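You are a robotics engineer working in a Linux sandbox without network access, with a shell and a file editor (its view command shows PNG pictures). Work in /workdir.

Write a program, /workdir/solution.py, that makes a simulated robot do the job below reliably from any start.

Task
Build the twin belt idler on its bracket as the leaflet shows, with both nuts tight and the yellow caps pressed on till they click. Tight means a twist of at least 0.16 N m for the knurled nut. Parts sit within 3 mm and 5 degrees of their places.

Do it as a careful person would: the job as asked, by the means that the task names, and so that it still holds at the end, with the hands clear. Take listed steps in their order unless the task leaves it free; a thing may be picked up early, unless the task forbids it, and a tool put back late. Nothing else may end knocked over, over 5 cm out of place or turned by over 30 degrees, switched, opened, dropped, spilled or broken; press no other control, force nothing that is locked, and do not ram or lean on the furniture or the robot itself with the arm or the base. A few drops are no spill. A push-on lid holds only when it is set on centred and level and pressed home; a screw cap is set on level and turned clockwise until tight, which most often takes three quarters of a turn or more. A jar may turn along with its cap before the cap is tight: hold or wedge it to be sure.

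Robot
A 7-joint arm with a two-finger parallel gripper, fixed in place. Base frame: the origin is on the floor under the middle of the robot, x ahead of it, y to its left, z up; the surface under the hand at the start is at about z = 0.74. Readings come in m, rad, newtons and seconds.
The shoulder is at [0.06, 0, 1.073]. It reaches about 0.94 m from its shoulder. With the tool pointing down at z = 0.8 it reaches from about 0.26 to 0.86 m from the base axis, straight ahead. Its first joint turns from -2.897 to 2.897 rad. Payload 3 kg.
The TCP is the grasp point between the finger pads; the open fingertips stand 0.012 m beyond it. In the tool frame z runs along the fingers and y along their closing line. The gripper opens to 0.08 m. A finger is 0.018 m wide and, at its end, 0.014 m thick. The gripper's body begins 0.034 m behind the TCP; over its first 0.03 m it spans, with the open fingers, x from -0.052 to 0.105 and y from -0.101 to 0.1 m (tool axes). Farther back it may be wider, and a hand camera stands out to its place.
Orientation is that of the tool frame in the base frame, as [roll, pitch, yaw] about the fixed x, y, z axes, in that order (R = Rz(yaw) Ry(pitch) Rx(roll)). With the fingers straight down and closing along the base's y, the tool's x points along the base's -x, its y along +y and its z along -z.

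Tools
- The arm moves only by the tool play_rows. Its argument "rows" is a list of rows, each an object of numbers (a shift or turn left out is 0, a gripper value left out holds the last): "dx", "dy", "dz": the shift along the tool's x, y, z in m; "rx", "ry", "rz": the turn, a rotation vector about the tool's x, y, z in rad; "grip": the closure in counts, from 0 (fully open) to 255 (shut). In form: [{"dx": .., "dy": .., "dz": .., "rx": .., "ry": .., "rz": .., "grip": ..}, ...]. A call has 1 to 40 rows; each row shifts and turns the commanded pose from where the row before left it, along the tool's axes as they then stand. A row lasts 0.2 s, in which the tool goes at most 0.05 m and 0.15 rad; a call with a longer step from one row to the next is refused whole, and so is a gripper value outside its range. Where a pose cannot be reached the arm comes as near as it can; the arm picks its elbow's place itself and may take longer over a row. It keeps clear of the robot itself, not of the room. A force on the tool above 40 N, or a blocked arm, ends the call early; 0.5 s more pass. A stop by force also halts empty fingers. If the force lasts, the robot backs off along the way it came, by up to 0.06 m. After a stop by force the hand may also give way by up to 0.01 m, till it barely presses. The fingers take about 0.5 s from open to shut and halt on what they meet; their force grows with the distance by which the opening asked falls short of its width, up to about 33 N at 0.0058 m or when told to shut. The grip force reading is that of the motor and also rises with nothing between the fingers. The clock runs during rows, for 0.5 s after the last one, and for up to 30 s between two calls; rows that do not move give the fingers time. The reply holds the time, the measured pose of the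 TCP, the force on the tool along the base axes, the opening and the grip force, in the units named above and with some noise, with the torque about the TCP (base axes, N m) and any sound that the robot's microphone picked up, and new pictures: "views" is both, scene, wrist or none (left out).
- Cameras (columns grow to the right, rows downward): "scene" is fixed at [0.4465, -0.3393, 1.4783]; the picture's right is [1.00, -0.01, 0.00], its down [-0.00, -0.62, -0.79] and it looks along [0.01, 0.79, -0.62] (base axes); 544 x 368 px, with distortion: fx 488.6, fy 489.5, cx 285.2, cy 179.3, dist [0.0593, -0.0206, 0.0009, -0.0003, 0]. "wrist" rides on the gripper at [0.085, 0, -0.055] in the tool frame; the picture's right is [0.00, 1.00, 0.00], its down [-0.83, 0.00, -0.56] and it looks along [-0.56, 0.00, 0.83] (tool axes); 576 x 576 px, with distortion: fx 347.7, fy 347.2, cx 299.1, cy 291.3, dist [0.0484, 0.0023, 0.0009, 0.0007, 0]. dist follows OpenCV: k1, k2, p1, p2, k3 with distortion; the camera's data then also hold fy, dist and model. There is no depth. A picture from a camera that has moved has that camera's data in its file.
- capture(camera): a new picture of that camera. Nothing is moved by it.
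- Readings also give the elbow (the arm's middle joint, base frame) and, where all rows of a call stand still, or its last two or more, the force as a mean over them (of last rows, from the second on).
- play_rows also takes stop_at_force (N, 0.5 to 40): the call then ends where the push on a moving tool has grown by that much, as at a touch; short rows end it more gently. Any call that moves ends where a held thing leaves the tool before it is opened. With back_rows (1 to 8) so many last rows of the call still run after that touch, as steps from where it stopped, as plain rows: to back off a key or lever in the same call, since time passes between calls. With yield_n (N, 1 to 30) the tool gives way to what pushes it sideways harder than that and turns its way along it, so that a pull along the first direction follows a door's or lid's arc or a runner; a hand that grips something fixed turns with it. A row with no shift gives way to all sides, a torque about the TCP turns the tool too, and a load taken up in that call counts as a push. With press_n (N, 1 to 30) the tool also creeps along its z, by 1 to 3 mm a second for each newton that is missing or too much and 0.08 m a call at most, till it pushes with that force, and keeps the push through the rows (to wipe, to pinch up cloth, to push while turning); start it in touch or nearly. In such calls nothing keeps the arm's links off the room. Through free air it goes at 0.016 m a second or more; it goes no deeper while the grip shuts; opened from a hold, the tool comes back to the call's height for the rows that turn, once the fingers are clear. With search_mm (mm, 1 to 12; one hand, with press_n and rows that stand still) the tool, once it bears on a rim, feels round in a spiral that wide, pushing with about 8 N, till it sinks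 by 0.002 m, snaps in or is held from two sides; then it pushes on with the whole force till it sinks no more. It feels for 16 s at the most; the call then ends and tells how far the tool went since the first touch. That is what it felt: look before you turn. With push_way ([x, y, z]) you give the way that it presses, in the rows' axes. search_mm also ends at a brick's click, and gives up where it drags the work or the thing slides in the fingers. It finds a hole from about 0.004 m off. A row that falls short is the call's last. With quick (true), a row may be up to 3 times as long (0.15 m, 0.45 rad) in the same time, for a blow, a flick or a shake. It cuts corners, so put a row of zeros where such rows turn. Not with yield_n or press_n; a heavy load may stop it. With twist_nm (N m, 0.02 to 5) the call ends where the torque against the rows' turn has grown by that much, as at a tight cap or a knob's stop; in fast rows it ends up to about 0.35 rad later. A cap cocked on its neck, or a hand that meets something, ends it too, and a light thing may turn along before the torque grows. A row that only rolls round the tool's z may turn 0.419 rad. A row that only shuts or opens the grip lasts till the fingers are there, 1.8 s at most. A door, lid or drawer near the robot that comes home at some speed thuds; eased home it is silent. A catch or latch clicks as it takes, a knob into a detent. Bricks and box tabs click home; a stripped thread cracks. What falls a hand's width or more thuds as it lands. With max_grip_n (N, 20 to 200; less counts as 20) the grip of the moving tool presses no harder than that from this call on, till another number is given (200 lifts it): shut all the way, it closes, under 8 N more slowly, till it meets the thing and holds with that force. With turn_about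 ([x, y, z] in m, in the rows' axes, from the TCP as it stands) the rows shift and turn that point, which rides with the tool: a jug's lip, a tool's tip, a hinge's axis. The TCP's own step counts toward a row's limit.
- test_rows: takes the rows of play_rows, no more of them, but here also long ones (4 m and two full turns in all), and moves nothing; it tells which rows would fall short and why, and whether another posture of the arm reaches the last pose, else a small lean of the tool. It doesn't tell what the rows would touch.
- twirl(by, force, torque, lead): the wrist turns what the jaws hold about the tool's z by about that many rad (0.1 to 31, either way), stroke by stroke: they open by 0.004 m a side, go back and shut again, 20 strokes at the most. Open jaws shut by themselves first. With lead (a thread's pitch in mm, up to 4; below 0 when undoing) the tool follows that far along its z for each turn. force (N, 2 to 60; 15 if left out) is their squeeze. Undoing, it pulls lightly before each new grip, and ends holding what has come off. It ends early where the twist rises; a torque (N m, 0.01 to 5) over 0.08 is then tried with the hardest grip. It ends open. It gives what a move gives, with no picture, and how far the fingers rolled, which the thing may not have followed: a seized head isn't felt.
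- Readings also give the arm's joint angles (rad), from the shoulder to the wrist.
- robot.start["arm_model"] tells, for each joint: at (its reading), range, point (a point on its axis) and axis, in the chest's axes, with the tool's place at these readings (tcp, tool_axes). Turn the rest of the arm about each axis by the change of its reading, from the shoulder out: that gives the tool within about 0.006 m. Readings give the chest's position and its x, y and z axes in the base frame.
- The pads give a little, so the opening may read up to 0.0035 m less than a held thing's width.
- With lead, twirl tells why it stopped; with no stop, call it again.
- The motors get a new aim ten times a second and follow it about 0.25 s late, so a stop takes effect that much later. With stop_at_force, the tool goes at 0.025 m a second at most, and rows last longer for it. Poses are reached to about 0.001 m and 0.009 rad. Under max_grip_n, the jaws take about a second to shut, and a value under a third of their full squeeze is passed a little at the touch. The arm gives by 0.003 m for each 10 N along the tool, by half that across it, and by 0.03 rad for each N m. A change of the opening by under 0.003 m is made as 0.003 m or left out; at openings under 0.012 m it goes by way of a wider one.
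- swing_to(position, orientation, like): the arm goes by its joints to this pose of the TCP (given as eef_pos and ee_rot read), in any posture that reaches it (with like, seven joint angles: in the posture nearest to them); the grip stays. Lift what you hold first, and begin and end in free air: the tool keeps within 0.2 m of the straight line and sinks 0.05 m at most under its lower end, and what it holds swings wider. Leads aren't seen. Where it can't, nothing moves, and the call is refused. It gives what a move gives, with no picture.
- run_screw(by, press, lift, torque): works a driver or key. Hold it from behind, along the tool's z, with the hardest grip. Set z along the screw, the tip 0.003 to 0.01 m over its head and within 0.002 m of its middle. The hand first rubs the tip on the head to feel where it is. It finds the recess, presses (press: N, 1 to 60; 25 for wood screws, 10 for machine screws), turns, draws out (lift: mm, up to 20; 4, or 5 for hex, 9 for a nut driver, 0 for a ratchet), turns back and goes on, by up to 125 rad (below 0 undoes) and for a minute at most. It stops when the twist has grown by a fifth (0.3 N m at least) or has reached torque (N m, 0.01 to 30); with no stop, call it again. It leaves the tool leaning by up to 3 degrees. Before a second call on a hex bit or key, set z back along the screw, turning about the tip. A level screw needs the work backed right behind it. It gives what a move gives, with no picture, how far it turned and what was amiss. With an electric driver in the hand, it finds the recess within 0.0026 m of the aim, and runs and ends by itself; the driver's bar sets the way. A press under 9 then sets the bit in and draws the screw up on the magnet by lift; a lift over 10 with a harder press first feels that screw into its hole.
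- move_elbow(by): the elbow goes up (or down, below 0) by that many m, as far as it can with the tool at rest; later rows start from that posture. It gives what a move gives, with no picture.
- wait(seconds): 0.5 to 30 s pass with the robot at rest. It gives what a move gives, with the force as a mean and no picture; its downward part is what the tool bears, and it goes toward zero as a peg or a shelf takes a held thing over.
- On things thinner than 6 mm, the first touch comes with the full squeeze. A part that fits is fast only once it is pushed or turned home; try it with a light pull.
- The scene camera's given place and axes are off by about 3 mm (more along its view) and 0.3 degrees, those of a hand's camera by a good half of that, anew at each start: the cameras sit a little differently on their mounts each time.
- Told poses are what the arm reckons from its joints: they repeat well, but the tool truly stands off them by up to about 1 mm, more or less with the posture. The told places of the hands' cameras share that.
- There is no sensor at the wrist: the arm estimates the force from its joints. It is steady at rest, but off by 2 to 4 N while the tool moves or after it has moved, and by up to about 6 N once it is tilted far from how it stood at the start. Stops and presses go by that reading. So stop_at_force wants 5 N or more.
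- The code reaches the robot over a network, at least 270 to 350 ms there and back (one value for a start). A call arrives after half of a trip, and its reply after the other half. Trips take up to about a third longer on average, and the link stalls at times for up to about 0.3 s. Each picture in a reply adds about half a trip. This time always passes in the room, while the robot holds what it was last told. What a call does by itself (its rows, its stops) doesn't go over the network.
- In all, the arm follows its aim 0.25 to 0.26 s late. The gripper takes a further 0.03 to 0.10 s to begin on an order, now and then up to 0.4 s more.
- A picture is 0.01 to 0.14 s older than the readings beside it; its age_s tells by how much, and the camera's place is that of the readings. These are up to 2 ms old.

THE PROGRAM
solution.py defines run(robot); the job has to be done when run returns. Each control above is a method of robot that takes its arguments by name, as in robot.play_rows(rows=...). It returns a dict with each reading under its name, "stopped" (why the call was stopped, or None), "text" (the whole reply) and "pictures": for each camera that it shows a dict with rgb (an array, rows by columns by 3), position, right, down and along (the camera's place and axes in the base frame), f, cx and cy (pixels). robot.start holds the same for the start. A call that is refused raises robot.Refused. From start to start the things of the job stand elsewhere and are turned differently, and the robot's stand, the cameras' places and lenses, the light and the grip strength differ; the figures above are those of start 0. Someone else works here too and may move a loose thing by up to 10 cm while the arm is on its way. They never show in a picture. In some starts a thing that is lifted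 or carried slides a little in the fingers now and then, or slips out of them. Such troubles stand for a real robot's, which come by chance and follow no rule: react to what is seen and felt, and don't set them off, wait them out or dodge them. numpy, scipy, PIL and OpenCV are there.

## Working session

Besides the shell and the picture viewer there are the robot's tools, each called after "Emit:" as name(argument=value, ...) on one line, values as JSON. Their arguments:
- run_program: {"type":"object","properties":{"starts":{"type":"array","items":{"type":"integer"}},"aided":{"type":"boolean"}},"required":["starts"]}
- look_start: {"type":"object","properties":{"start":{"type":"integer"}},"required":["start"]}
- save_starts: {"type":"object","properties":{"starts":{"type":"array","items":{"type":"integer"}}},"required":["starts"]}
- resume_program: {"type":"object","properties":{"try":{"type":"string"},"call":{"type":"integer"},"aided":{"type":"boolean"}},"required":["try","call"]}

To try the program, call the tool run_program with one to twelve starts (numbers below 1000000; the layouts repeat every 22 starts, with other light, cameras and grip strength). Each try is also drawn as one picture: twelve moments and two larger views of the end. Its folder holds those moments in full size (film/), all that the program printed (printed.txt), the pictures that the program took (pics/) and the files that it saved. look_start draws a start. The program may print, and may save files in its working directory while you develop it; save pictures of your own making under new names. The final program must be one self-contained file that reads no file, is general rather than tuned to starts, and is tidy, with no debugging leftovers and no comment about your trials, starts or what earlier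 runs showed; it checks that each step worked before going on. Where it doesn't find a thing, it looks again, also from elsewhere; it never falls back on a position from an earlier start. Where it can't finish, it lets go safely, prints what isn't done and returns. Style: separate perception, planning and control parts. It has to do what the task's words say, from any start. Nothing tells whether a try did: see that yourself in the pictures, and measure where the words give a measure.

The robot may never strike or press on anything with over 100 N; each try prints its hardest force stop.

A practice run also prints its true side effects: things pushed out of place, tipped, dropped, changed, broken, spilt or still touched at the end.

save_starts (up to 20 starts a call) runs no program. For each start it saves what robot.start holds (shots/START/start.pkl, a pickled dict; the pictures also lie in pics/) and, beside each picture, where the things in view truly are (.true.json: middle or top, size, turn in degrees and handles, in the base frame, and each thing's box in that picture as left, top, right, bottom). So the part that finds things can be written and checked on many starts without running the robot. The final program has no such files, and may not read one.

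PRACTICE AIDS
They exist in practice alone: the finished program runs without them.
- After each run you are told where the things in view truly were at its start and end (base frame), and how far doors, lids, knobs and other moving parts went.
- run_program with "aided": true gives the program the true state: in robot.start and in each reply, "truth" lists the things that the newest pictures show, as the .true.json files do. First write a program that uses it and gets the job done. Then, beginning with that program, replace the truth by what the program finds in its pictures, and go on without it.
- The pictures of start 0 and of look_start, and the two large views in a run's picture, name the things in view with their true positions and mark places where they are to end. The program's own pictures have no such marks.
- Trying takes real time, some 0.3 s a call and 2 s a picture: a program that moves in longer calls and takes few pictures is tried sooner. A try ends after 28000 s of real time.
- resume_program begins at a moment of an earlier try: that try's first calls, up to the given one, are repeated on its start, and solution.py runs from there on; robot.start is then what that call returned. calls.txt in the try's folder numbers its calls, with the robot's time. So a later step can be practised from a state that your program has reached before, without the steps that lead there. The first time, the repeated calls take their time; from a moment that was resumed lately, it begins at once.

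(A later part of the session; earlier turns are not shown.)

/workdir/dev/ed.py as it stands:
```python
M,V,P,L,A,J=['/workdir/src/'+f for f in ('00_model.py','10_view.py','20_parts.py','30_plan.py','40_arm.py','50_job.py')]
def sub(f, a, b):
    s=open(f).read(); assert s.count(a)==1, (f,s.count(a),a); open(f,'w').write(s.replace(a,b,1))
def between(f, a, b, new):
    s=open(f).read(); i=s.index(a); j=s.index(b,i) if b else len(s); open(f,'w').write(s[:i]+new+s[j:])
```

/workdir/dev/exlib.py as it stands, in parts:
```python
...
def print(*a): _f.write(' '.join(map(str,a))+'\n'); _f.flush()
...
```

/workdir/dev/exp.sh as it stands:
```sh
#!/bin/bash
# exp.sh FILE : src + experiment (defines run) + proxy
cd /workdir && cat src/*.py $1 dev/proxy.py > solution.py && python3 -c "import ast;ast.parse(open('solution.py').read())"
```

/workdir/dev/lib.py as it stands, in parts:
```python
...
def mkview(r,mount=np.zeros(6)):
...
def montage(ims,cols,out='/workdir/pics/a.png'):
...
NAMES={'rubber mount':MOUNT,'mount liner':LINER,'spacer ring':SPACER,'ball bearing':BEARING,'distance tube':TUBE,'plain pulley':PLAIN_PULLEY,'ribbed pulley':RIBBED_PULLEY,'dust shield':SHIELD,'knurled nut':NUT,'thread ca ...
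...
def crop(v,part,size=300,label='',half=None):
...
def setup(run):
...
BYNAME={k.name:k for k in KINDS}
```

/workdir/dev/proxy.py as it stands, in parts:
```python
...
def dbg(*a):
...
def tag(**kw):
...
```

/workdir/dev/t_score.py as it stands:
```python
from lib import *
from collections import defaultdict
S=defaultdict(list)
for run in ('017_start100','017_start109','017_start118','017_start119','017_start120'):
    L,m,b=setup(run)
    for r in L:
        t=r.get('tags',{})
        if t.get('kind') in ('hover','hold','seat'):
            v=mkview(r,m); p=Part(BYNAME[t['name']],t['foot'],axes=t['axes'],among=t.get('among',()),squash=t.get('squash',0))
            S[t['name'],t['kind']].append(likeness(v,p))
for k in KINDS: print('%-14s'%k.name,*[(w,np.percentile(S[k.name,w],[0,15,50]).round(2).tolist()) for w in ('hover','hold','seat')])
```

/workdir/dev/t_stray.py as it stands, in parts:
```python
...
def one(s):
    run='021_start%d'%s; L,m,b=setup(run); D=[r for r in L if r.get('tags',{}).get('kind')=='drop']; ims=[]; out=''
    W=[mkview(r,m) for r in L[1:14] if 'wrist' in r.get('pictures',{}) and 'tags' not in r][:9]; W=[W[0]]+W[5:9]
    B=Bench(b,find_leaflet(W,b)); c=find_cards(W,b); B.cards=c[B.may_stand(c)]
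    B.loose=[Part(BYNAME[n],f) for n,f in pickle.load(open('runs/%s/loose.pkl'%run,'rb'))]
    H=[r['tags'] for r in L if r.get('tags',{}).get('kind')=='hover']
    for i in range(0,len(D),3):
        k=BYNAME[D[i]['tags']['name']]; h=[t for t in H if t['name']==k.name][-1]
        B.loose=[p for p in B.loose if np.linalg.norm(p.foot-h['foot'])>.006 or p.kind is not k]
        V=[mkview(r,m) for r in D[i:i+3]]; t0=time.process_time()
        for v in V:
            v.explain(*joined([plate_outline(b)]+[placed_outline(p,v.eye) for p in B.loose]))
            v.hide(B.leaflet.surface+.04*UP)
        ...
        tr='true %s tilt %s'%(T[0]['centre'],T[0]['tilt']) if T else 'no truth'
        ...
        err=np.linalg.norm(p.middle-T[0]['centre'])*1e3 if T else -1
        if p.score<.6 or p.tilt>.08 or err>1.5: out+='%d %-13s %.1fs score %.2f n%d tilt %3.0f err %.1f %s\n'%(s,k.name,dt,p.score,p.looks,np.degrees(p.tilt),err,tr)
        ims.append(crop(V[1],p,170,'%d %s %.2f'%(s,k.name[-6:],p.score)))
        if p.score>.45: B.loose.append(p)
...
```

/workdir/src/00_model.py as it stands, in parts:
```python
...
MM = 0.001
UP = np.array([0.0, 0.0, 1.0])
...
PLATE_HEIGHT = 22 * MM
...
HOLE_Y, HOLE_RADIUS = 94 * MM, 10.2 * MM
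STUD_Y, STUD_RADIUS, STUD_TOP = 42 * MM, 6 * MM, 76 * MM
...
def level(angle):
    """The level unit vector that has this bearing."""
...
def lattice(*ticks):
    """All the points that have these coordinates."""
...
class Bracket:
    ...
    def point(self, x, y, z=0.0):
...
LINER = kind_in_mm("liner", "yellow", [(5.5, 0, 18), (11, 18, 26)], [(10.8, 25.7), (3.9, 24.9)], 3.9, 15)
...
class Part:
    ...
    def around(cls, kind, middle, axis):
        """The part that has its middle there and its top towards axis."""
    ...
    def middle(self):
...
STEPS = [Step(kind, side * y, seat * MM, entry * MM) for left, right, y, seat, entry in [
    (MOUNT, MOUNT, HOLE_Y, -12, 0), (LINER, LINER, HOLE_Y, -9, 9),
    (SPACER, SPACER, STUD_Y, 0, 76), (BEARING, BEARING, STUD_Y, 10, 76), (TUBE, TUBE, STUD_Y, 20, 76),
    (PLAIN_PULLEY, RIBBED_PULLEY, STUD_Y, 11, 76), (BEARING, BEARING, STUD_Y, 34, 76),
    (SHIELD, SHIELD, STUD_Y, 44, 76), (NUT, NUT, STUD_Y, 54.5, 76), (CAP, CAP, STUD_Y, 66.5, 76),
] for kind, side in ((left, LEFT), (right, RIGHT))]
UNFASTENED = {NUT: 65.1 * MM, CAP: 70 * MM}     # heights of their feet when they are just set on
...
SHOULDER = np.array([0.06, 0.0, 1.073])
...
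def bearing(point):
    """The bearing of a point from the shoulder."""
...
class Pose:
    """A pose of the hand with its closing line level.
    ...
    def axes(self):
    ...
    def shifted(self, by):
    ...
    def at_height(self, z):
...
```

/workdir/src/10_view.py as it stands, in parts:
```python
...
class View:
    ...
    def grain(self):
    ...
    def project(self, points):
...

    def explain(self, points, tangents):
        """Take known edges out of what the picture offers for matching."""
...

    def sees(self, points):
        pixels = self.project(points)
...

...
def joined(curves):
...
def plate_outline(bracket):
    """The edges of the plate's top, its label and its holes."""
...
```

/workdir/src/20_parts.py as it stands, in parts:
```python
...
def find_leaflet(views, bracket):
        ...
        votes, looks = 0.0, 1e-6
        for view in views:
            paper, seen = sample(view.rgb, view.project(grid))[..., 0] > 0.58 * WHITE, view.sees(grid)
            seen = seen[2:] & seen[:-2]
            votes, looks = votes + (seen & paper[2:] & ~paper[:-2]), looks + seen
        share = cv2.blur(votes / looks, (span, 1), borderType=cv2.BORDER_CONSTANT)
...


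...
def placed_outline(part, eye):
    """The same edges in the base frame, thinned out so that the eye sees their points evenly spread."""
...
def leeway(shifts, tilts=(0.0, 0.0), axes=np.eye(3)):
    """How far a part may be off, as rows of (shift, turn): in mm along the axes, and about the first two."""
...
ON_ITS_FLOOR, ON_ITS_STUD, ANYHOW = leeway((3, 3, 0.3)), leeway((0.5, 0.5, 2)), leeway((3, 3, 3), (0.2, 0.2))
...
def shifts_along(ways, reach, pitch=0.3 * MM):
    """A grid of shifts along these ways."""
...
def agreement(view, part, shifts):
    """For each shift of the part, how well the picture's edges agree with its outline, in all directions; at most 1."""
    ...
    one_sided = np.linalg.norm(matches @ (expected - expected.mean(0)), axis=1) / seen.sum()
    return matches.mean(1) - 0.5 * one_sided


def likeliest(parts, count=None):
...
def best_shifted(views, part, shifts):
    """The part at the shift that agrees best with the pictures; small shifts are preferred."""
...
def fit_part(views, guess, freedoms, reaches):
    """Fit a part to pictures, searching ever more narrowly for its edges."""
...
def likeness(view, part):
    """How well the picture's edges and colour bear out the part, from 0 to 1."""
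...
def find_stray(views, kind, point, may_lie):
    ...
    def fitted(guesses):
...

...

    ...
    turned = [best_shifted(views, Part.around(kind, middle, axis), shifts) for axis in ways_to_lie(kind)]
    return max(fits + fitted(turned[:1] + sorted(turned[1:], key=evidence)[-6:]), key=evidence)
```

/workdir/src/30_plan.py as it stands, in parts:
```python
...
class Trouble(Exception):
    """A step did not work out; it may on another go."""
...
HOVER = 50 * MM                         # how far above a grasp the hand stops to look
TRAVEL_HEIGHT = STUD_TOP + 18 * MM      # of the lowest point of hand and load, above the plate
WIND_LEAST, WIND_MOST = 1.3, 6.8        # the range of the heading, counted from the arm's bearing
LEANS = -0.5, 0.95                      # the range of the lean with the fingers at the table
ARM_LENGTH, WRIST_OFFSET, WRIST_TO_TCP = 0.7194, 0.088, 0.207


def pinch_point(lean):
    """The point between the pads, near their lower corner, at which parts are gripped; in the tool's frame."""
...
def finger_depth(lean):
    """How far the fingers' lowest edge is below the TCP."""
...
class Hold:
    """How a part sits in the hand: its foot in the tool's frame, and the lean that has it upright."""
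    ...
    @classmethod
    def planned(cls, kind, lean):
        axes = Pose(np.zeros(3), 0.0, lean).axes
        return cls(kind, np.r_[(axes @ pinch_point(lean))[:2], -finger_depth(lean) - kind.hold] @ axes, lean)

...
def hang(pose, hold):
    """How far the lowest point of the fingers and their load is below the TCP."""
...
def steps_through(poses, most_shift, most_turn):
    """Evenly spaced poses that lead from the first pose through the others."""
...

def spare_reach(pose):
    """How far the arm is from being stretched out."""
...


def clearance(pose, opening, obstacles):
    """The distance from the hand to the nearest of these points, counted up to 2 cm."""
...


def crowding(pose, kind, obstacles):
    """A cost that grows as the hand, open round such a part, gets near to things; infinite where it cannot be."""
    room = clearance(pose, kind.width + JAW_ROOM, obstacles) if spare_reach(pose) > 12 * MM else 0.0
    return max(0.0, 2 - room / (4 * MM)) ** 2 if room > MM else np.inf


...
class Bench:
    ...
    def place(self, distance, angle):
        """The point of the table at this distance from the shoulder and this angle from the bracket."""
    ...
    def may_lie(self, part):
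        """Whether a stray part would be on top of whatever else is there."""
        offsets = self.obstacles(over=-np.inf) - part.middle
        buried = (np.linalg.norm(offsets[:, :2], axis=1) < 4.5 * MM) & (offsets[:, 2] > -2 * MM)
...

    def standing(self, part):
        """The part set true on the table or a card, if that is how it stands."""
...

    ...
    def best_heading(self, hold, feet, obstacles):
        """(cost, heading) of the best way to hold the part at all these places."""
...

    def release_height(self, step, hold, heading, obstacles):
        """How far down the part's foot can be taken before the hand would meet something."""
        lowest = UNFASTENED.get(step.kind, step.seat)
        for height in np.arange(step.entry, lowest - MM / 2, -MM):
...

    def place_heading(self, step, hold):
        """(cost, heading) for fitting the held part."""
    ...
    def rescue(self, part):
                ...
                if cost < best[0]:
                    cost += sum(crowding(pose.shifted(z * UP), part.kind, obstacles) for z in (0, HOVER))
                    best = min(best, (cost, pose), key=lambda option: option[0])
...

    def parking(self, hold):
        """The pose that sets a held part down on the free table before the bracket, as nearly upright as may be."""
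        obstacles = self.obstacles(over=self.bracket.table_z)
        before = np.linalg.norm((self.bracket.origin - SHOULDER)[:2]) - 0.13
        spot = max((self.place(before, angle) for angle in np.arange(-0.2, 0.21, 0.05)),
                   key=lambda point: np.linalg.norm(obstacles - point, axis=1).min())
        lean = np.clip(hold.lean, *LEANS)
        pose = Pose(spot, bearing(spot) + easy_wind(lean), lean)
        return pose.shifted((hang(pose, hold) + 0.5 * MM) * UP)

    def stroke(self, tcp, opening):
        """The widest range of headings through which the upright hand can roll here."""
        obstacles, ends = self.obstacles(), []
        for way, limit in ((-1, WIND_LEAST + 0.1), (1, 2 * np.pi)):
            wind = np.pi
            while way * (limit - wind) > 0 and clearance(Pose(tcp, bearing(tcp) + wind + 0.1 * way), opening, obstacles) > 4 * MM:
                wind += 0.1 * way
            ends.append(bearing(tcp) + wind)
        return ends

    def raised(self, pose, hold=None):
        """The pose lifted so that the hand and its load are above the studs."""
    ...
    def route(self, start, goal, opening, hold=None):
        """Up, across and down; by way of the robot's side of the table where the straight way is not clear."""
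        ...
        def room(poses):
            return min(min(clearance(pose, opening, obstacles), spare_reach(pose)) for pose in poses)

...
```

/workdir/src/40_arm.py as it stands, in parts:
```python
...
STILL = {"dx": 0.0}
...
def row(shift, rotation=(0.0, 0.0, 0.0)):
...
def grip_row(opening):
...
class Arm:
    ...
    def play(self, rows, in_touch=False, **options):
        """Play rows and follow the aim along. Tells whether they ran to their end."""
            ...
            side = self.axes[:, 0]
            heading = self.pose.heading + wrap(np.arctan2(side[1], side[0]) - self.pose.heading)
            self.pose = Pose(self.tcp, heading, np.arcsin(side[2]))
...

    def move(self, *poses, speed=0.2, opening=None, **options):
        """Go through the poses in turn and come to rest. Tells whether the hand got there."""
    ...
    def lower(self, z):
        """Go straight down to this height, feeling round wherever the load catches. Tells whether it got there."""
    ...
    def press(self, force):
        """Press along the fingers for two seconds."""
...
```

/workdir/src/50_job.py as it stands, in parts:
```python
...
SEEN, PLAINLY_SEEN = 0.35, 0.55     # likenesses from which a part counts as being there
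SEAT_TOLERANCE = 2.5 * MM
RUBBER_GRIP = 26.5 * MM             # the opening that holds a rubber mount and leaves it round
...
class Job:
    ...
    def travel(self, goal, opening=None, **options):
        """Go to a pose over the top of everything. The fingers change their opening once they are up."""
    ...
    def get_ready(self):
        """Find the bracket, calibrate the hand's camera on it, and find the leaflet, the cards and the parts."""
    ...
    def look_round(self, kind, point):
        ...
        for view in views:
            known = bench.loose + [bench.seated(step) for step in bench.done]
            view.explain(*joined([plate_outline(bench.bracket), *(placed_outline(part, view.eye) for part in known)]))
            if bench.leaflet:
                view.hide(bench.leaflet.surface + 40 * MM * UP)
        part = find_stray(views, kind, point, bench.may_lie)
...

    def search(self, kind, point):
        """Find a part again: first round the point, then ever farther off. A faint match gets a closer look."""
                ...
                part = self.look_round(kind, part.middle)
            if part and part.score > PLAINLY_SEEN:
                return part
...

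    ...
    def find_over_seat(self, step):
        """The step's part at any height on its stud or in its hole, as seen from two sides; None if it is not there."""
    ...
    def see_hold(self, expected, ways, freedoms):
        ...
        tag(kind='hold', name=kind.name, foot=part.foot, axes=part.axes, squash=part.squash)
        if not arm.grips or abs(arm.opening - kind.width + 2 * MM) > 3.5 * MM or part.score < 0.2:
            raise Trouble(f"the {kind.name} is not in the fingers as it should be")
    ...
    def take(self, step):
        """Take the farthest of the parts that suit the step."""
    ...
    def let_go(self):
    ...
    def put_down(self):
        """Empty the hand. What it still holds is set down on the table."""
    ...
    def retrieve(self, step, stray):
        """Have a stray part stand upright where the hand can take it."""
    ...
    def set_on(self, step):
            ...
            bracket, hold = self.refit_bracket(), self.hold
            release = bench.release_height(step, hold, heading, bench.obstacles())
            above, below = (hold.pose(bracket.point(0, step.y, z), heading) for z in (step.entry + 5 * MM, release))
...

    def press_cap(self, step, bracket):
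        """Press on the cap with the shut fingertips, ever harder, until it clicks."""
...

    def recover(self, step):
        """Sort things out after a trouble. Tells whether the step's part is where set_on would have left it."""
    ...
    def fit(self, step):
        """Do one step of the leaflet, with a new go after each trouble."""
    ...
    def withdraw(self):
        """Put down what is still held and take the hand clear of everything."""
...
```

```bash
cd /workdir/dev && python3 - <<'E'
from ed import *
between(V,'    def explain(self','    def sees(self','''    def explain(self, outlines):
        """Take these known outlines, and all long straight edges, out of what the picture offers for matching."""
        edges = cv2.Canny(cv2.convertScaleAbs(cv2.GaussianBlur(self.rgb, (0, 0), 0.8)), 25, 60)
        straight = cv2.HoughLinesP(edges, 1, np.pi / 360, 45, minLineLength=70, maxLineGap=3)
        dashes = [] if straight is None else list(straight.reshape(-1, 2, 2))
        for points, tangents in outlines:
            ends = [self.project(points + end * tangents) for end in (-2 * MM, 2 * MM)]
            dashes += list(np.stack(ends, 1).round().astype(np.int32))
        self.grain[cv2.polylines(np.zeros_like(self.hidden), dashes, False, 1, 3) > 0] = 0

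''')
sub(P,'''    return max(fits + fitted(turned[:1] + sorted(turned[1:], key=evidence)[-6:]), key=evidence)
''','''    best = max(fits + fitted(sorted(turned, key=evidence)[-6:]), key=evidence)
    upright = fit_part(views, turned[0], leeway((3, 3, 3)), (3, 2))
    return upright if upright.score > best.score - 0.04 else best
''')
sub(L,'LEANS = -0.5, 0.95 ','LEANS = -0.5, 0.9  ')
sub(L,'ARM_LENGTH, WRIST_OFFSET, WRIST_TO_TCP = 0.7194, 0.088, 0.207\n','''UPPER_ARM, FOREARM, WRIST_OFFSET, WRIST_TO_TCP = 0.3266, 0.3928, 0.088, 0.207
WRIST_BACKBEND = 0.25                   # how far the hand may bend back from the line of the forearm
''')
between(L,'def spare_reach','def clearance','''def reachable(pose):
    """Whether the arm gets there without being stretched out or bending its wrist back too far."""
    fingers, flange = pose.axes[:, 2], pose.tcp - WRIST_TO_TCP * pose.axes[:, 2] - SHOULDER
    along, across = flange @ fingers, np.linalg.norm(np.cross(flange, fingers)) - WRIST_OFFSET
    span = np.hypot(along, across)
    if span > UPPER_ARM + FOREARM - 12 * MM:
        return False
    forearm = np.arccos((span ** 2 + FOREARM ** 2 - UPPER_ARM ** 2) / (2 * span * FOREARM))
    return forearm - np.arctan2(across, along) < WRIST_BACKBEND


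''')
sub(L,'if spare_reach(pose) > 12 * MM else 0.0','if reachable(pose) else 0.0')
sub(L,'min(min(clearance(pose, opening, obstacles), spare_reach(pose)) for pose in poses)','min(clearance(pose, opening, obstacles) if reachable(pose) else 0.0 for pose in poses)')
between(L,'    def parking(','    def stroke(','''    def parking(self, hold):
        """The pose that sets a held part down on the free table before the bracket, as nearly upright as may be."""
        obstacles = self.obstacles(over=self.bracket.table_z)
        before = np.linalg.norm((self.bracket.origin - SHOULDER)[:2]) - 0.14
        spot = max((self.place(before, angle) for angle in np.arange(-0.2, 0.21, 0.05)),
                   key=lambda point: np.linalg.norm(obstacles - point, axis=1).min())
        leaning = Hold(hold.kind, np.zeros(3), np.clip(hold.lean, *LEANS))
        tcp = spot + (hang(leaning.pose(spot, 0.0), hold) + 0.5 * MM) * UP
        heading = self.best_heading(leaning, [tcp, tcp + (PLATE_HEIGHT + TRAVEL_HEIGHT) * UP], obstacles)[1]
        return leaning.pose(tcp, heading)

    def pushing(self, step, bracket):
        """The pose that has the fingertips on the top of the step's part, or as far down as the hand can go."""
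        hold = Hold.planned(step.kind, 0.6 if abs(step.y) == HOLE_Y else 0.0, step.kind.height)
        heading = self.place_heading(step, hold)[1]
        return hold.pose(bracket.point(0, step.y, self.release_height(step, hold, heading)), heading)

''')
sub(L,'''    def planned(cls, kind, lean):
''','''    def planned(cls, kind, lean, height=None):
        """The hold that has the fingers' lowest edge at the part's usual height, or at this one."""
''')
sub(L,'''        return cls(kind, np.r_[(axes @ pinch_point(lean))[:2], -finger_depth(lean) - kind.hold] @ axes, lean)''','''        foot = np.r_[(axes @ pinch_point(lean))[:2], -finger_depth(lean) - (height or kind.hold)]
        return cls(kind, foot @ axes, lean)''')
sub(L,'def release_height(self, step, hold, heading, obstacles):','def release_height(self, step, hold, heading):')
sub(L,'lowest = UNFASTENED.get(step.kind, step.seat)','lowest, obstacles = UNFASTENED.get(step.kind, step.seat), self.obstacles()')
sub(L,'''for z in (0, HOVER))''','''for z in (0, HOVER, 0.11))''')
sub(J,'heading, bench.obstacles())','heading)')
sub(J,'''        for view in views:
            known = bench.loose + [bench.seated(step) for step in bench.done]
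            view.explain(*joined([plate_outline(bench.bracket), *(placed_outline(part, view.eye) for part in known)]))
''','''        known = bench.loose + [bench.seated(step) for step in bench.done]
        for view in views:
            view.explain(placed_outline(part, view.eye) for part in known)
''')
sub(J,'if not arm.grips or abs(arm.opening - kind.width + 2 * MM) > 3.5 * MM or part.score < 0.2:','if not (arm.grips and -7.5 * MM < arm.opening - kind.width < 1.5 * MM and part.score > 0.2):')
between(J,'    def press_cap(','    def recover(','''    def push_down(self, step, bracket):
        """Bear lightly on the part's top with the fingertips, either side of its bore."""
        kind, pose = step.kind, self.bench.pushing(step, bracket)
        above = pose.at_height(bracket.origin[2] + step.entry + kind.height + finger_depth(pose.lean) + 3 * MM)
        self.travel(above, 2 * kind.bore + 4 * MM if kind.bore else 0.0)
        self.arm.lower(pose.tcp[2] - MM)

    def press_cap(self, step, bracket):
        """Press on the cap, ever harder, until it clicks."""
        self.push_down(step, bracket)
        for force in (16, 22, 28):
            self.arm.press(force)
            dbg('CAP', force, self.arm.sounds, '%.1f' % ((self.arm.tcp[2] - bracket.origin[2]) * 1e3 - 27))
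            if self.arm.heard_click:
                return
        raise Trouble("the cap does not click")

    def check_seat(self, step, bracket):
        """Rise and look whether the part sits where it should. One that has stuck on its way is pushed home."""
        arm, bench = self.arm, self.bench
        arm.move(bench.raised(arm.pose.shifted(30 * MM * UP)), speed=0.1, views="wrist")
        seated = bench.seated(step, bracket)
        part = fit_part([self.view()], seated, ON_ITS_STUD, (3, 2))
        dbg('SEAT', step, (part.foot - seated.foot) * 1e3, '%.2f' % part.score)
        tag(kind='seat', name=step.kind.name, foot=part.foot, axes=part.axes, among=part.among)
        if part.score > PLAINLY_SEEN and np.linalg.norm(part.foot - seated.foot) < SEAT_TOLERANCE:
            return
        for _ in range(3):
            part = self.find_over_seat(step)
            if part is None:
                break
            if np.linalg.norm(part.foot - bench.seated(step).foot) < SEAT_TOLERANCE:
                return
            self.push_down(step, bracket)
        raise Trouble(f"the {step.kind.name} is not on its seat")

''')
sub(J,'SEAT_TOLERANCE = 2.5 * MM','SEAT_TOLERANCE = 2.2 * MM')
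sub('t_stray.py','v.explain(*joined([plate_outline(b)]+[placed_outline(p,v.eye) for p in B.loose]))','v.explain([placed_outline(p,v.eye) for p in B.loose])')
sub('t_stray.py','        V=[mkview','        if len(sys.argv)>1 and not re.search(sys.argv[1],"%d %s"%(s,k.name)): continue\n        V=[mkview')
sub('t_stray.py','if p.score<.6 or','if len(sys.argv)>1 or p.score<.6 or')
sub('t_stray.py',"ims.append(crop(V[1],p,170,'%d %s %.2f'%(s,k.name[-6:],p.score)))","ims+=[crop(v,p,170,'%d %s %.2f'%(s,k.name[-6:],likeness(v,p))) for v in (V if len(sys.argv)>1 else V[1:2])]")
E
cd .. && time OMP_NUM_THREADS=1 OPENBLAS_NUM_THREADS=1 python3 dev/t_stray.py '[13] tube|[13] cap|2 plain|[23] shield|[357] liner|7 spacer|6 bearing|7 ribbed|[25] nut'
```

```text
1 tube          11.0s score 0.61 n3 tilt  27 err 160.4 true [0.278, 0.629, 0.755] tilt 0
1 cap           13.0s score 0.79 n3 tilt   0 err -1.0 no truth
2 plain pulley  22.2s score 0.58 n3 tilt  86 err 5.0 true [0.614, 0.543, 0.768] tilt 90
2 shield        29.1s score 0.54 n3 tilt 125 err 45.3 true [0.518, 0.529, 0.774] tilt 5
2 nut           14.3s score 0.71 n3 tilt  18 err -1.0 no truth
3 liner         15.2s score 0.44 n3 tilt  73 err 2.2 true [0.653, 0.48, 0.749] tilt 73
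3 tube          18.3s score 0.52 n3 tilt  34 err 186.2 true [0.361, 0.595, 0.749] tilt 90
3 shield        42.8s score 0.79 n3 tilt 178 err 1.9 true [0.447, 0.562, 0.767] tilt 180
3 cap           12.6s score 0.80 n3 tilt   0 err -1.0 no truth
5 liner         13.7s score 0.44 n3 tilt  76 err 0.7 true [0.679, 0.209, 0.749] tilt 73
5 nut           9.9s score 0.77 n3 tilt   0 err -1.0 no truth
6 bearing       12.5s score 0.50 n3 tilt  15 err 4.4 true [0.203, 0.73, 0.76] tilt 29
7 liner         17.7s score 0.44 n3 tilt  68 err 2.1 true [0.829, 0.273, 0.757] tilt 73
7 spacer        6.3s score 0.29 n3 tilt  65 err 10.9 true [0.191, 0.673, 0.76] tilt 90
7 ribbed pulley 26.1s score 0.71 n3 tilt  10 err 0.7 true [0.621, 0.424, 0.761] tilt 11

real	2m45.674s
user	4m26.436s
sys	0m2.712s
```

View /workdir/pics/a.png

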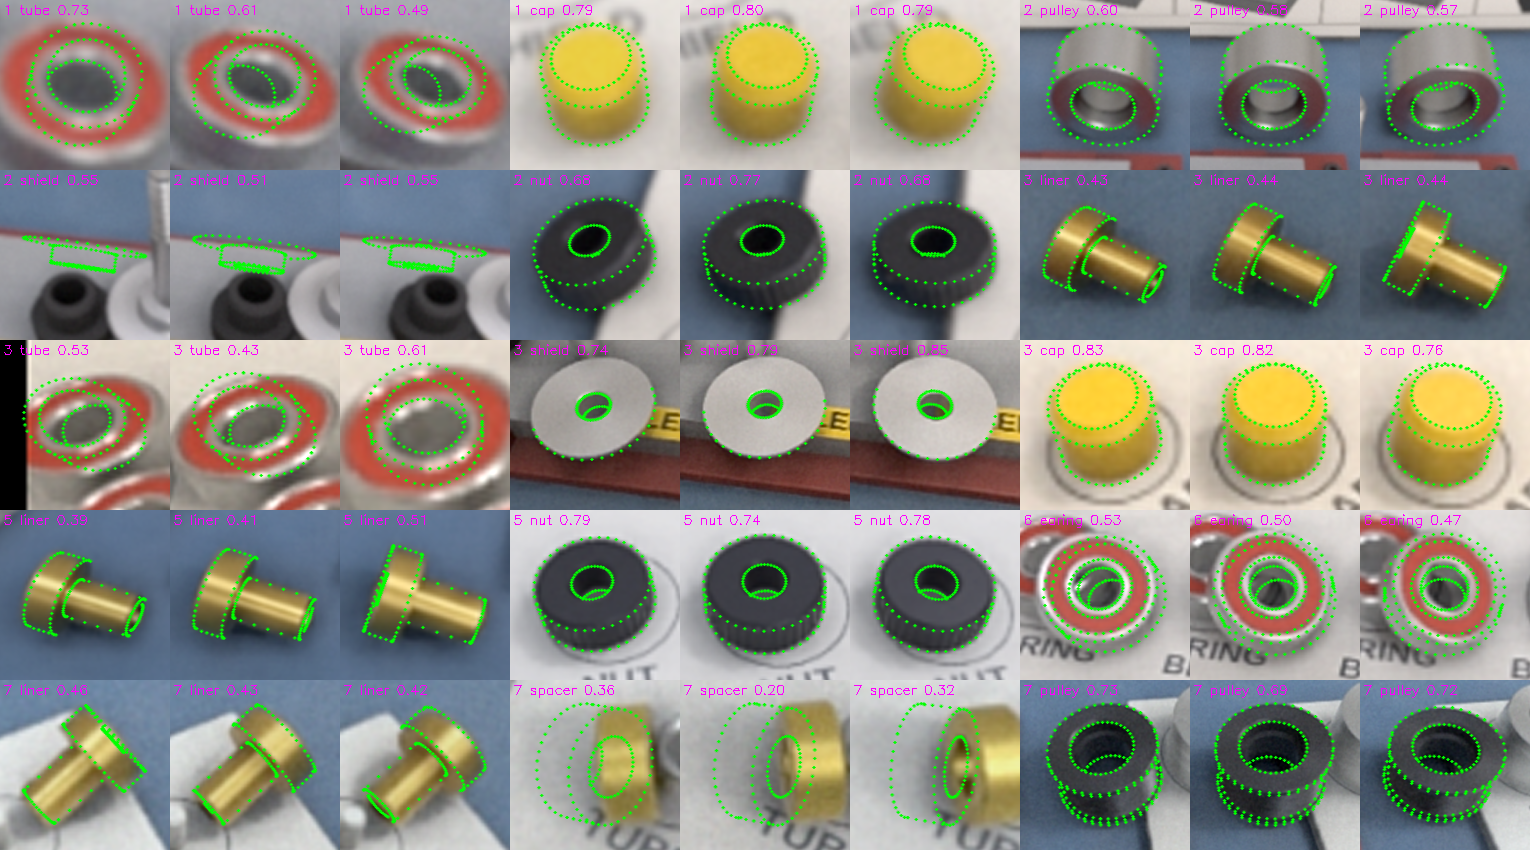

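```bash
cd /workdir && cat > dev/v3.py <<'E'
from lib import *
ims=[]
for s,name,mid in ((5,'liner',[0.679, 0.209, 0.749]),(7,'spacer',[0.191, 0.673, 0.76])):
    L,m,b=setup('021_start%d'%s); D=[r for r in L if r.get('tags',{}).get('kind')=='drop' and r['tags']['name']==name]
    V=[mkview(r,m) for r in D]; k=BYNAME[name]; t=np.radians(73 if k is LINER else 90)
    G=[best_shifted(V,Part.around(k,np.array(mid),np.sin(t)*level(a)+np.cos(t)*UP),shifts_along(np.eye(3),3*MM,.7*MM)) for a in np.arange(0,6.28,.1)]
    g=likeliest(G)[0]; p=fit_part(V,g,ANYHOW,(2,2)); print(g.score,p.score,p.tilt,(p.middle-mid)*1e3,[agreement(v,p,np.zeros((1,3))) for v in V])
    ims+=[crop(v,p,400,'%.2f'%likeness(v,p)) for v in V]
montage(ims,3)
E
python3 dev/v3.py
```

```text
0.4278163748025173 0.41719005399403525 1.3166698502506724 [0.55 0.16 0.26] [array([0.35]), array([0.38]), array([0.52])]
0.576807710369983 0.5906279030303999 1.5428138514085497 [-0.11 -0.53  1.17] [array([0.59]), array([0.6]), array([0.58])]
```

View /workdir/pics/a.png

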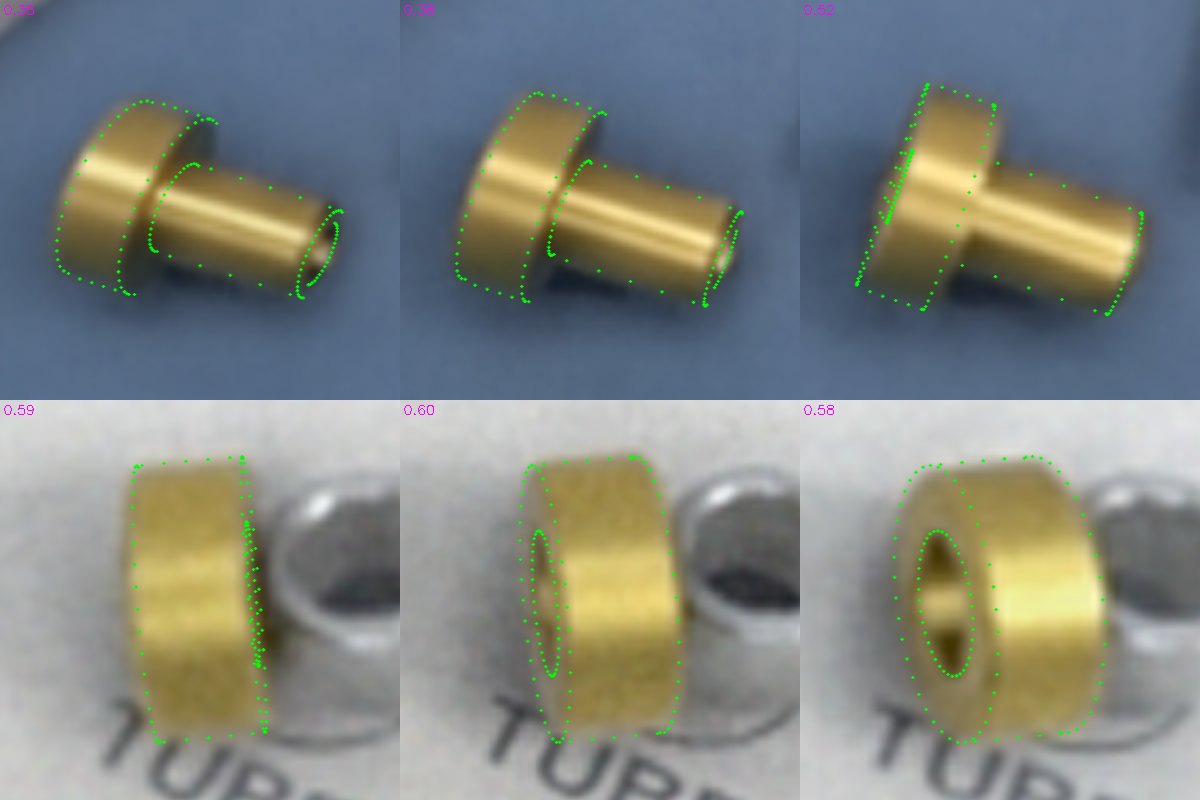

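```bash
cd /workdir/dev && python3 - <<'E'
from ed import *
sub(P,'''    return matches.mean(1) - 0.5 * one_sided
''','''    roundness = min(1.0, 2.2 * (1 - np.linalg.norm(expected.mean(0))))
    return (matches.mean(1) - 0.5 * one_sided) * roundness
''')
between(L,'        offsets = self.obstacles(over=-np.inf)','    def standing','''        cover = (self.obstacles(over=part.middle[2] - 5 * MM) - part.middle)[:, :2]
        buried = all((np.linalg.norm(cover - corner, axis=1) < 4.5 * MM).any() for corner in lattice(*[[-3, 3]] * 2) * MM)
        return part.lowest > self.bracket.table_z - 3 * MM and not buried

''')
sub(J,'if part and part.score > PLAINLY_SEEN:','if part and part.score > (PLAINLY_SEEN if kind.colour == "steel" else SEEN + 0.05):')
sub('t_stray.py','''k.name)): continue''','''k.name)):
            B.loose+=[Part.around(k,np.array(t['centre']),UP) for t in D[i+1]['truth'] if NAMES.get(t['name']) is k and not any(q.kind is k and np.linalg.norm(q.middle-t['centre'])<.007 for q in B.loose)]; continue''')
E
cd .. && cat > dev/e5.py <<'E'
# forced drops, each followed by the recovery; the part is then fitted as usual (left side only)
def run(robot):
    job=Job(robot); job.get_ready(); arm=job.arm; bench=job.bench
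    rng=np.random.default_rng(int(abs(job.mount[0])*1e9)); side=rng.integers(2)
    STEPS[:]=STEPS[side::2]+STEPS[1-side::2]
    real=job.set_on; state={}
    def set_on(step):
        if step in state: return real(step)
        state[step]=1
        heading = bench.place_heading(step, job.hold)[1]
        goal=job.hold.pose(bench.bracket.point(0, step.y, step.entry + 12 * MM), heading)
        way=steps_through([arm.pose]+bench.route(arm.pose,goal,arm.opening,job.hold)[:-1],0.04,0.12)[:36]
        k=rng.integers(2,len(way)); rows,tcp,axes=[],arm.aim_tcp,arm.aim_axes; way=way[:k+2]
        for pose in way:
            rows.append(row((pose.tcp - tcp) @ axes, Rotation.from_matrix(axes.T @ pose.axes).as_rotvec())); tcp, axes = pose.tcp, pose.axes
        rows[k].update(grip_row(step.kind.width+.012)); arm.pose=way[-1]; arm.play(rows+[STILL]*3)
        raise Trouble('')
    job.set_on=set_on
    globals()['print']=lambda *a:None
    for step in STEPS[:10]:
        try: job.fit(step)
        except Impasse as e:
            dbg('IMPASSE',e); _bi.print(e); job.withdraw()
            if abs(step.y)==STUD_Y: break
    job.withdraw()
E
cat > dev/e6.py <<'E'
# each kind is dropped tilted over the free table or near its card, then retrieved and carried away to its old place
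def run(robot):
    job=Job(robot); job.get_ready(); arm=job.arm; bench=job.bench
    rng=np.random.default_rng(int(abs(job.mount[0])*1e9)); out=[]
    for n in (0,2,4,6,8,10,14,16,18):
        step=STEPS[n+rng.integers(2)]; res='fail'
        try:
            job.take(step); home=job.hold.part(arm.tcp,arm.axes).foot
            spot=bench.place(rng.uniform(.56,.6),rng.uniform(-.12,.12)); hold=job.hold
            lean=-.5 if hold.lean>.3 else .9
            pose=Pose(spot,bearing(spot)+rng.uniform(4.2,5.2),lean); pose=pose.shifted((hang(pose,hold)+.03)*UP)
            job.travel(pose); job.let_go(); dbg('DROPPED',step)
            for attempt in range(3):
                try:
                    job.put_down(); job.retrieve(step,job.search(step.kind,arm.tcp)); job.take(step)
                    if step.kind is LINER: home=bench.place(.5,-.7)
                    pose=job.hold.pose(home+MM*UP,bench.best_heading(job.hold,[home],bench.obstacles())[1])
                    job.travel(pose.shifted(.015*UP)); arm.move(pose,speed=.025,stop_at_force=10); job.let_go(); bench.loose.append(Part(step.kind,home)); res='ok%d'%attempt; break
                except Trouble as t: dbg('TROUBLE',t)
        except (Trouble,Impasse) as t:
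            dbg('IMPASSE',t); job.withdraw()
        out.append('%s %s'%(step.kind.name,res)); dbg('RESULT',out[-1]); job.withdraw()
    print(', '.join(out))
E
dev/exp.sh dev/e6.py; (OMP_NUM_THREADS=1 OPENBLAS_NUM_THREADS=1 nohup python3 dev/t_stray.py '[13] tube|2 plain|[23] shield|[357] liner|[27] spacer|[26] bearing' > /tmp/stray.txt 2>&1 &) ; python3 dev/t_score.py
```

```text
rubber mount   ('hover', [0.81, 0.83, 0.86]) ('hold', [0.48, 0.59, 0.67]) ('seat', [0.9, 0.92, 0.92])
liner          ('hover', [0.77, 0.78, 0.82]) ('hold', [0.79, 0.8, 0.87]) ('seat', [0.97, 0.98, 0.98])
spacer         ('hover', [0.79, 0.83, 0.86]) ('hold', [0.75, 0.79, 0.82]) ('seat', [0.81, 0.82, 0.85])
bearing        ('hover', [0.0, 0.72, 0.77]) ('hold', [0.74, 0.78, 0.82]) ('seat', [0.32, 0.53, 0.84])
tube           ('hover', [0.59, 0.64, 0.69]) ('hold', [0.62, 0.65, 0.72]) ('seat', [0.63, 0.65, 0.69])
plain pulley   ('hover', [0.67, 0.67, 0.69]) ('hold', [0.65, 0.74, 0.79]) ('seat', [0.73, 0.79, 0.82])
ribbed pulley  ('hover', [0.73, 0.74, 0.79]) ('hold', [0.6, 0.69, 0.71]) ('seat', [0.7, 0.72, 0.76])
shield         ('hover', [0.64, 0.67, 0.7]) ('hold', [0.0, 0.64, 0.69]) ('seat', [0.66, 0.69, 0.72])
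nut            ('hover', [0.68, 0.69, 0.72]) ('hold', [0.7, 0.72, 0.77]) ('seat', [0.62, 0.66, 0.72])
cap            ('hover', [0.84, 0.85, 0.85]) ('hold', [0.54, 0.59, 0.65]) ('seat', [0.8, 0.81, 0.81])
```

Emit:
run_program(starts=[1,5,2])

```text
start 1: the program ran to its end; ended at 1369 s after 312 calls; force stops 0; side effects: none; picture: runs/023_start1/film.png
truly, at the start (base frame, m): spacer ring middle [0.103, 0.747, 0.753], turned -44.0 degrees; ball bearing middle [0.153, 0.81, 0.753], turned -44.0 degrees; ball bearing middle [0.242, 0.725, 0.753], turned -44.0 degrees; distance tube middle [0.19, 0.664, 0.755], turned -44.0 degrees; plain pulley middle [0.646, 0.423, 0.764], turned -46.0 degrees; dust shield middle [0.586, 0.366, 0.753], turned -46.0 degrees; rubber mount middle [0.243, 0.835, 0.758], turned -44.0 degrees; mount liner middle [0.772, 0.308, 0.761], turned -46.0 degrees; spacer ring middle [0.147, 0.706, 0.753], turned -44.0 degrees; ball bearing middle [0.198, 0.768, 0.753], turned -44.0 degrees; ball bearing middle [0.287, 0.682, 0.753], turned -44.0 degrees; distance tube middle [0.23, 0.626, 0.755], turned -44.0 degrees; ribbed pulley middle [0.708, 0.358, 0.764], turned -46.0 degrees; dust shield middle [0.645, 0.305, 0.753], turned -46.0 degrees; rubber mount middle [0.308, 0.773, 0.758], turned -44.0 degrees; mount liner middle [0.728, 0.267, 0.761], turned -46.0 degrees
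truly, at the end (base frame, m): spacer ring middle [0.535, 0.396, 0.745], turned 103.0 degrees; ball bearing middle [0.395, 0.446, 0.745], turned -177.0 degrees; ball bearing middle [0.243, 0.725, 0.753], turned -44.0 degrees; distance tube middle [0.471, 0.441, 0.747], turned -4.0 degrees; rubber mount middle [0.313, 0.51, 0.75], turned -99.0 degrees; mount liner middle [0.438, 0.454, 0.753], turned -67.0 degrees; spacer ring middle [0.103, 0.747, 0.753], turned -40.0 degrees; ball bearing middle [0.198, 0.768, 0.753], turned -44.0 degrees; ball bearing middle [0.288, 0.682, 0.753], turned -44.0 degrees; distance tube middle [0.191, 0.664, 0.755], turned -39.0 degrees; dust shield middle [0.492, 0.381, 0.745], turned 101.0 degrees; rubber mount middle [0.244, 0.835, 0.758], turned -38.0 degrees; mount liner middle [0.548, 0.108, 0.753], turned -84.0 degrees; thread cap middle [0.353, 0.479, 0.749], turned 9.0 degrees; idler bracket middle [0.488, 0.559, 0.793], turned -45.0 degrees; bearing parts board middle [0.218, 0.743, 0.744], turned -44.0 degrees
rubber mount ok0, liner ok0, spacer ok0, bearing fail, tube ok0, plain pulley ok2, shield ok0, nut ok2, cap fail

start 5: the program ran to its end; ended at 705 s after 174 calls; force stops 2, the hardest at 40 N; side effects: none; picture: runs/023_start5/film.png
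truly, at the start (base frame, m): spacer ring middle [0.658, 0.501, 0.753], turned -113.0 degrees; ball bearing middle [0.734, 0.476, 0.753], turned -113.0 degrees; ball bearing middle [0.685, 0.363, 0.753], turned -113.0 degrees; distance tube middle [0.61, 0.391, 0.755], turned -113.0 degrees; plain pulley middle [0.711, -0.178, 0.764], turned -100.0 degrees; dust shield middle [0.63, -0.164, 0.753], turned -100.0 degrees; rubber mount middle [0.789, 0.4, 0.758], turned -113.0 degrees; mount liner middle [0.692, -0.348, 0.761], turned -100.0 degrees; spacer ring middle [0.634, 0.446, 0.753], turned -113.0 degrees; ball bearing middle [0.71, 0.419, 0.753], turned -113.0 degrees; ball bearing middle [0.66, 0.306, 0.753], turned -113.0 degrees; distance tube middle [0.588, 0.34, 0.755], turned -113.0 degrees; ribbed pulley middle [0.695, -0.267, 0.764], turned -100.0 degrees; dust shield middle [0.615, -0.247, 0.753], turned -100.0 degrees; rubber mount middle [0.753, 0.318, 0.758], turned -113.0 degrees; mount liner middle [0.633, -0.337, 0.761], turned -100.0 degrees
truly, at the end (base frame, m): spacer ring middle [0.634, -0.045, 0.745], turned 77.0 degrees; ball bearing middle [0.575, 0.076, 0.745], turned 178.0 degrees; ball bearing middle [0.685, 0.362, 0.753], turned -113.0 degrees; distance tube middle [0.576, 0.077, 0.758], turned -49.0 degrees; plain pulley middle [0.71, -0.178, 0.764], turned 21.0 degrees; dust shield middle [0.63, -0.164, 0.753], turned -100.0 degrees; rubber mount middle [0.588, 0.144, 0.75], turned -158.0 degrees; mount liner middle [0.603, 0.035, 0.753], turned 165.0 degrees; ball bearing middle [0.71, 0.419, 0.753], turned -113.0 degrees; ball bearing middle [0.66, 0.306, 0.753], turned -113.0 degrees; distance tube middle [0.588,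 0.34, 0.755], turned -113.0 degrees; ribbed pulley middle [0.695, -0.267, 0.764], turned -100.0 degrees; dust shield middle [0.612, 0.119, 0.745], turned -11.0 degrees; rubber mount middle [0.789, 0.4, 0.758], turned -109.0 degrees; mount liner middle [0.465, -0.293, 0.753], turned -135.0 degrees; knurled nut middle [0.559, -0.139, 0.754], turned -100.0 degrees
rubber mount ok0, liner ok0, spacer ok0, bearing fail, tube fail, plain pulley ok0, shield fail, nut ok0, cap fail

start 2: the program ran to its end; ended at 4411 s after 515 calls; force stops 0; side effects: idler tube1 on the floor; picture: runs/023_start2/film.png
truly, at the start (base frame, m): spacer ring middle [0.116, 0.685, 0.753], turned -13.0 degrees; ball bearing middle [0.126, 0.764, 0.753], turned -13.0 degrees; ball bearing middle [0.247, 0.737, 0.753], turned -13.0 degrees; distance tube middle [0.233, 0.658, 0.755], turned -13.0 degrees; plain pulley middle [0.724, 0.422, 0.764], turned -64.0 degrees; dust shield middle [0.651, 0.386, 0.753], turned -64.0 degrees; rubber mount middle [0.19, 0.832, 0.758], turned -13.0 degrees; mount liner middle [0.809, 0.274, 0.761], turned -64.0 degrees; spacer ring middle [0.174, 0.671, 0.753], turned -13.0 degrees; ball bearing middle [0.186, 0.751, 0.753], turned -13.0 degrees; ball bearing middle [0.307, 0.723, 0.753], turned -13.0 degrees; distance tube middle [0.286, 0.646, 0.755], turned -13.0 degrees; ribbed pulley middle [0.764, 0.341, 0.764], turned -64.0 degrees; dust shield middle [0.688, 0.31, 0.753], turned -64.0 degrees; rubber mount middle [0.278, 0.812, 0.758], turned -13.0 degrees; mount liner middle [0.755, 0.248, 0.761], turned -64.0 degrees
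truly, at the end (base frame, m): spacer ring middle [0.438, 0.483, 0.745], turned 77.0 degrees; ball bearing middle [0.247, 0.737, 0.753], turned -13.0 degrees; distance tube middle [0.233, 0.658, 0.755], turned -13.0 degrees; plain pulley middle [0.724, 0.422, 0.764], turned -64.0 degrees; rubber mount middle [0.333, 0.495, 0.75], turned -103.0 degrees; mount liner middle [0.366, 0.425, 0.753], turned -120.0 degrees; spacer ring middle [0.117, 0.684, 0.753], turned -8.0 degrees; ball bearing middle [0.186, 0.751, 0.753], turned -13.0 degrees; ball bearing middle [0.126, 0.764, 0.753], turned 1.0 degrees; ribbed pulley middle [0.765, 0.34, 0.764], turned 84.0 degrees; dust shield middle [0.688, 0.309, 0.753], turned -64.0 degrees; rubber mount middle [0.191, 0.832, 0.758], turned -7.0 degrees; mount liner middle [0.549, 0.107, 0.753], turned -100.0 degrees; knurled nut middle [0.475, 0.485, 0.755], turned -131.0 degrees; thread cap middle [0.634, 0.25, 0.755], turned -64.0 degrees; knurled nut middle [0.607, 0.307, 0.754], turned -64.0 degrees
rubber mount ok0, liner ok0, spacer ok0, bearing ok0, tube fail, ribbed pulley ok0, shield fail, nut fail, cap fail
```

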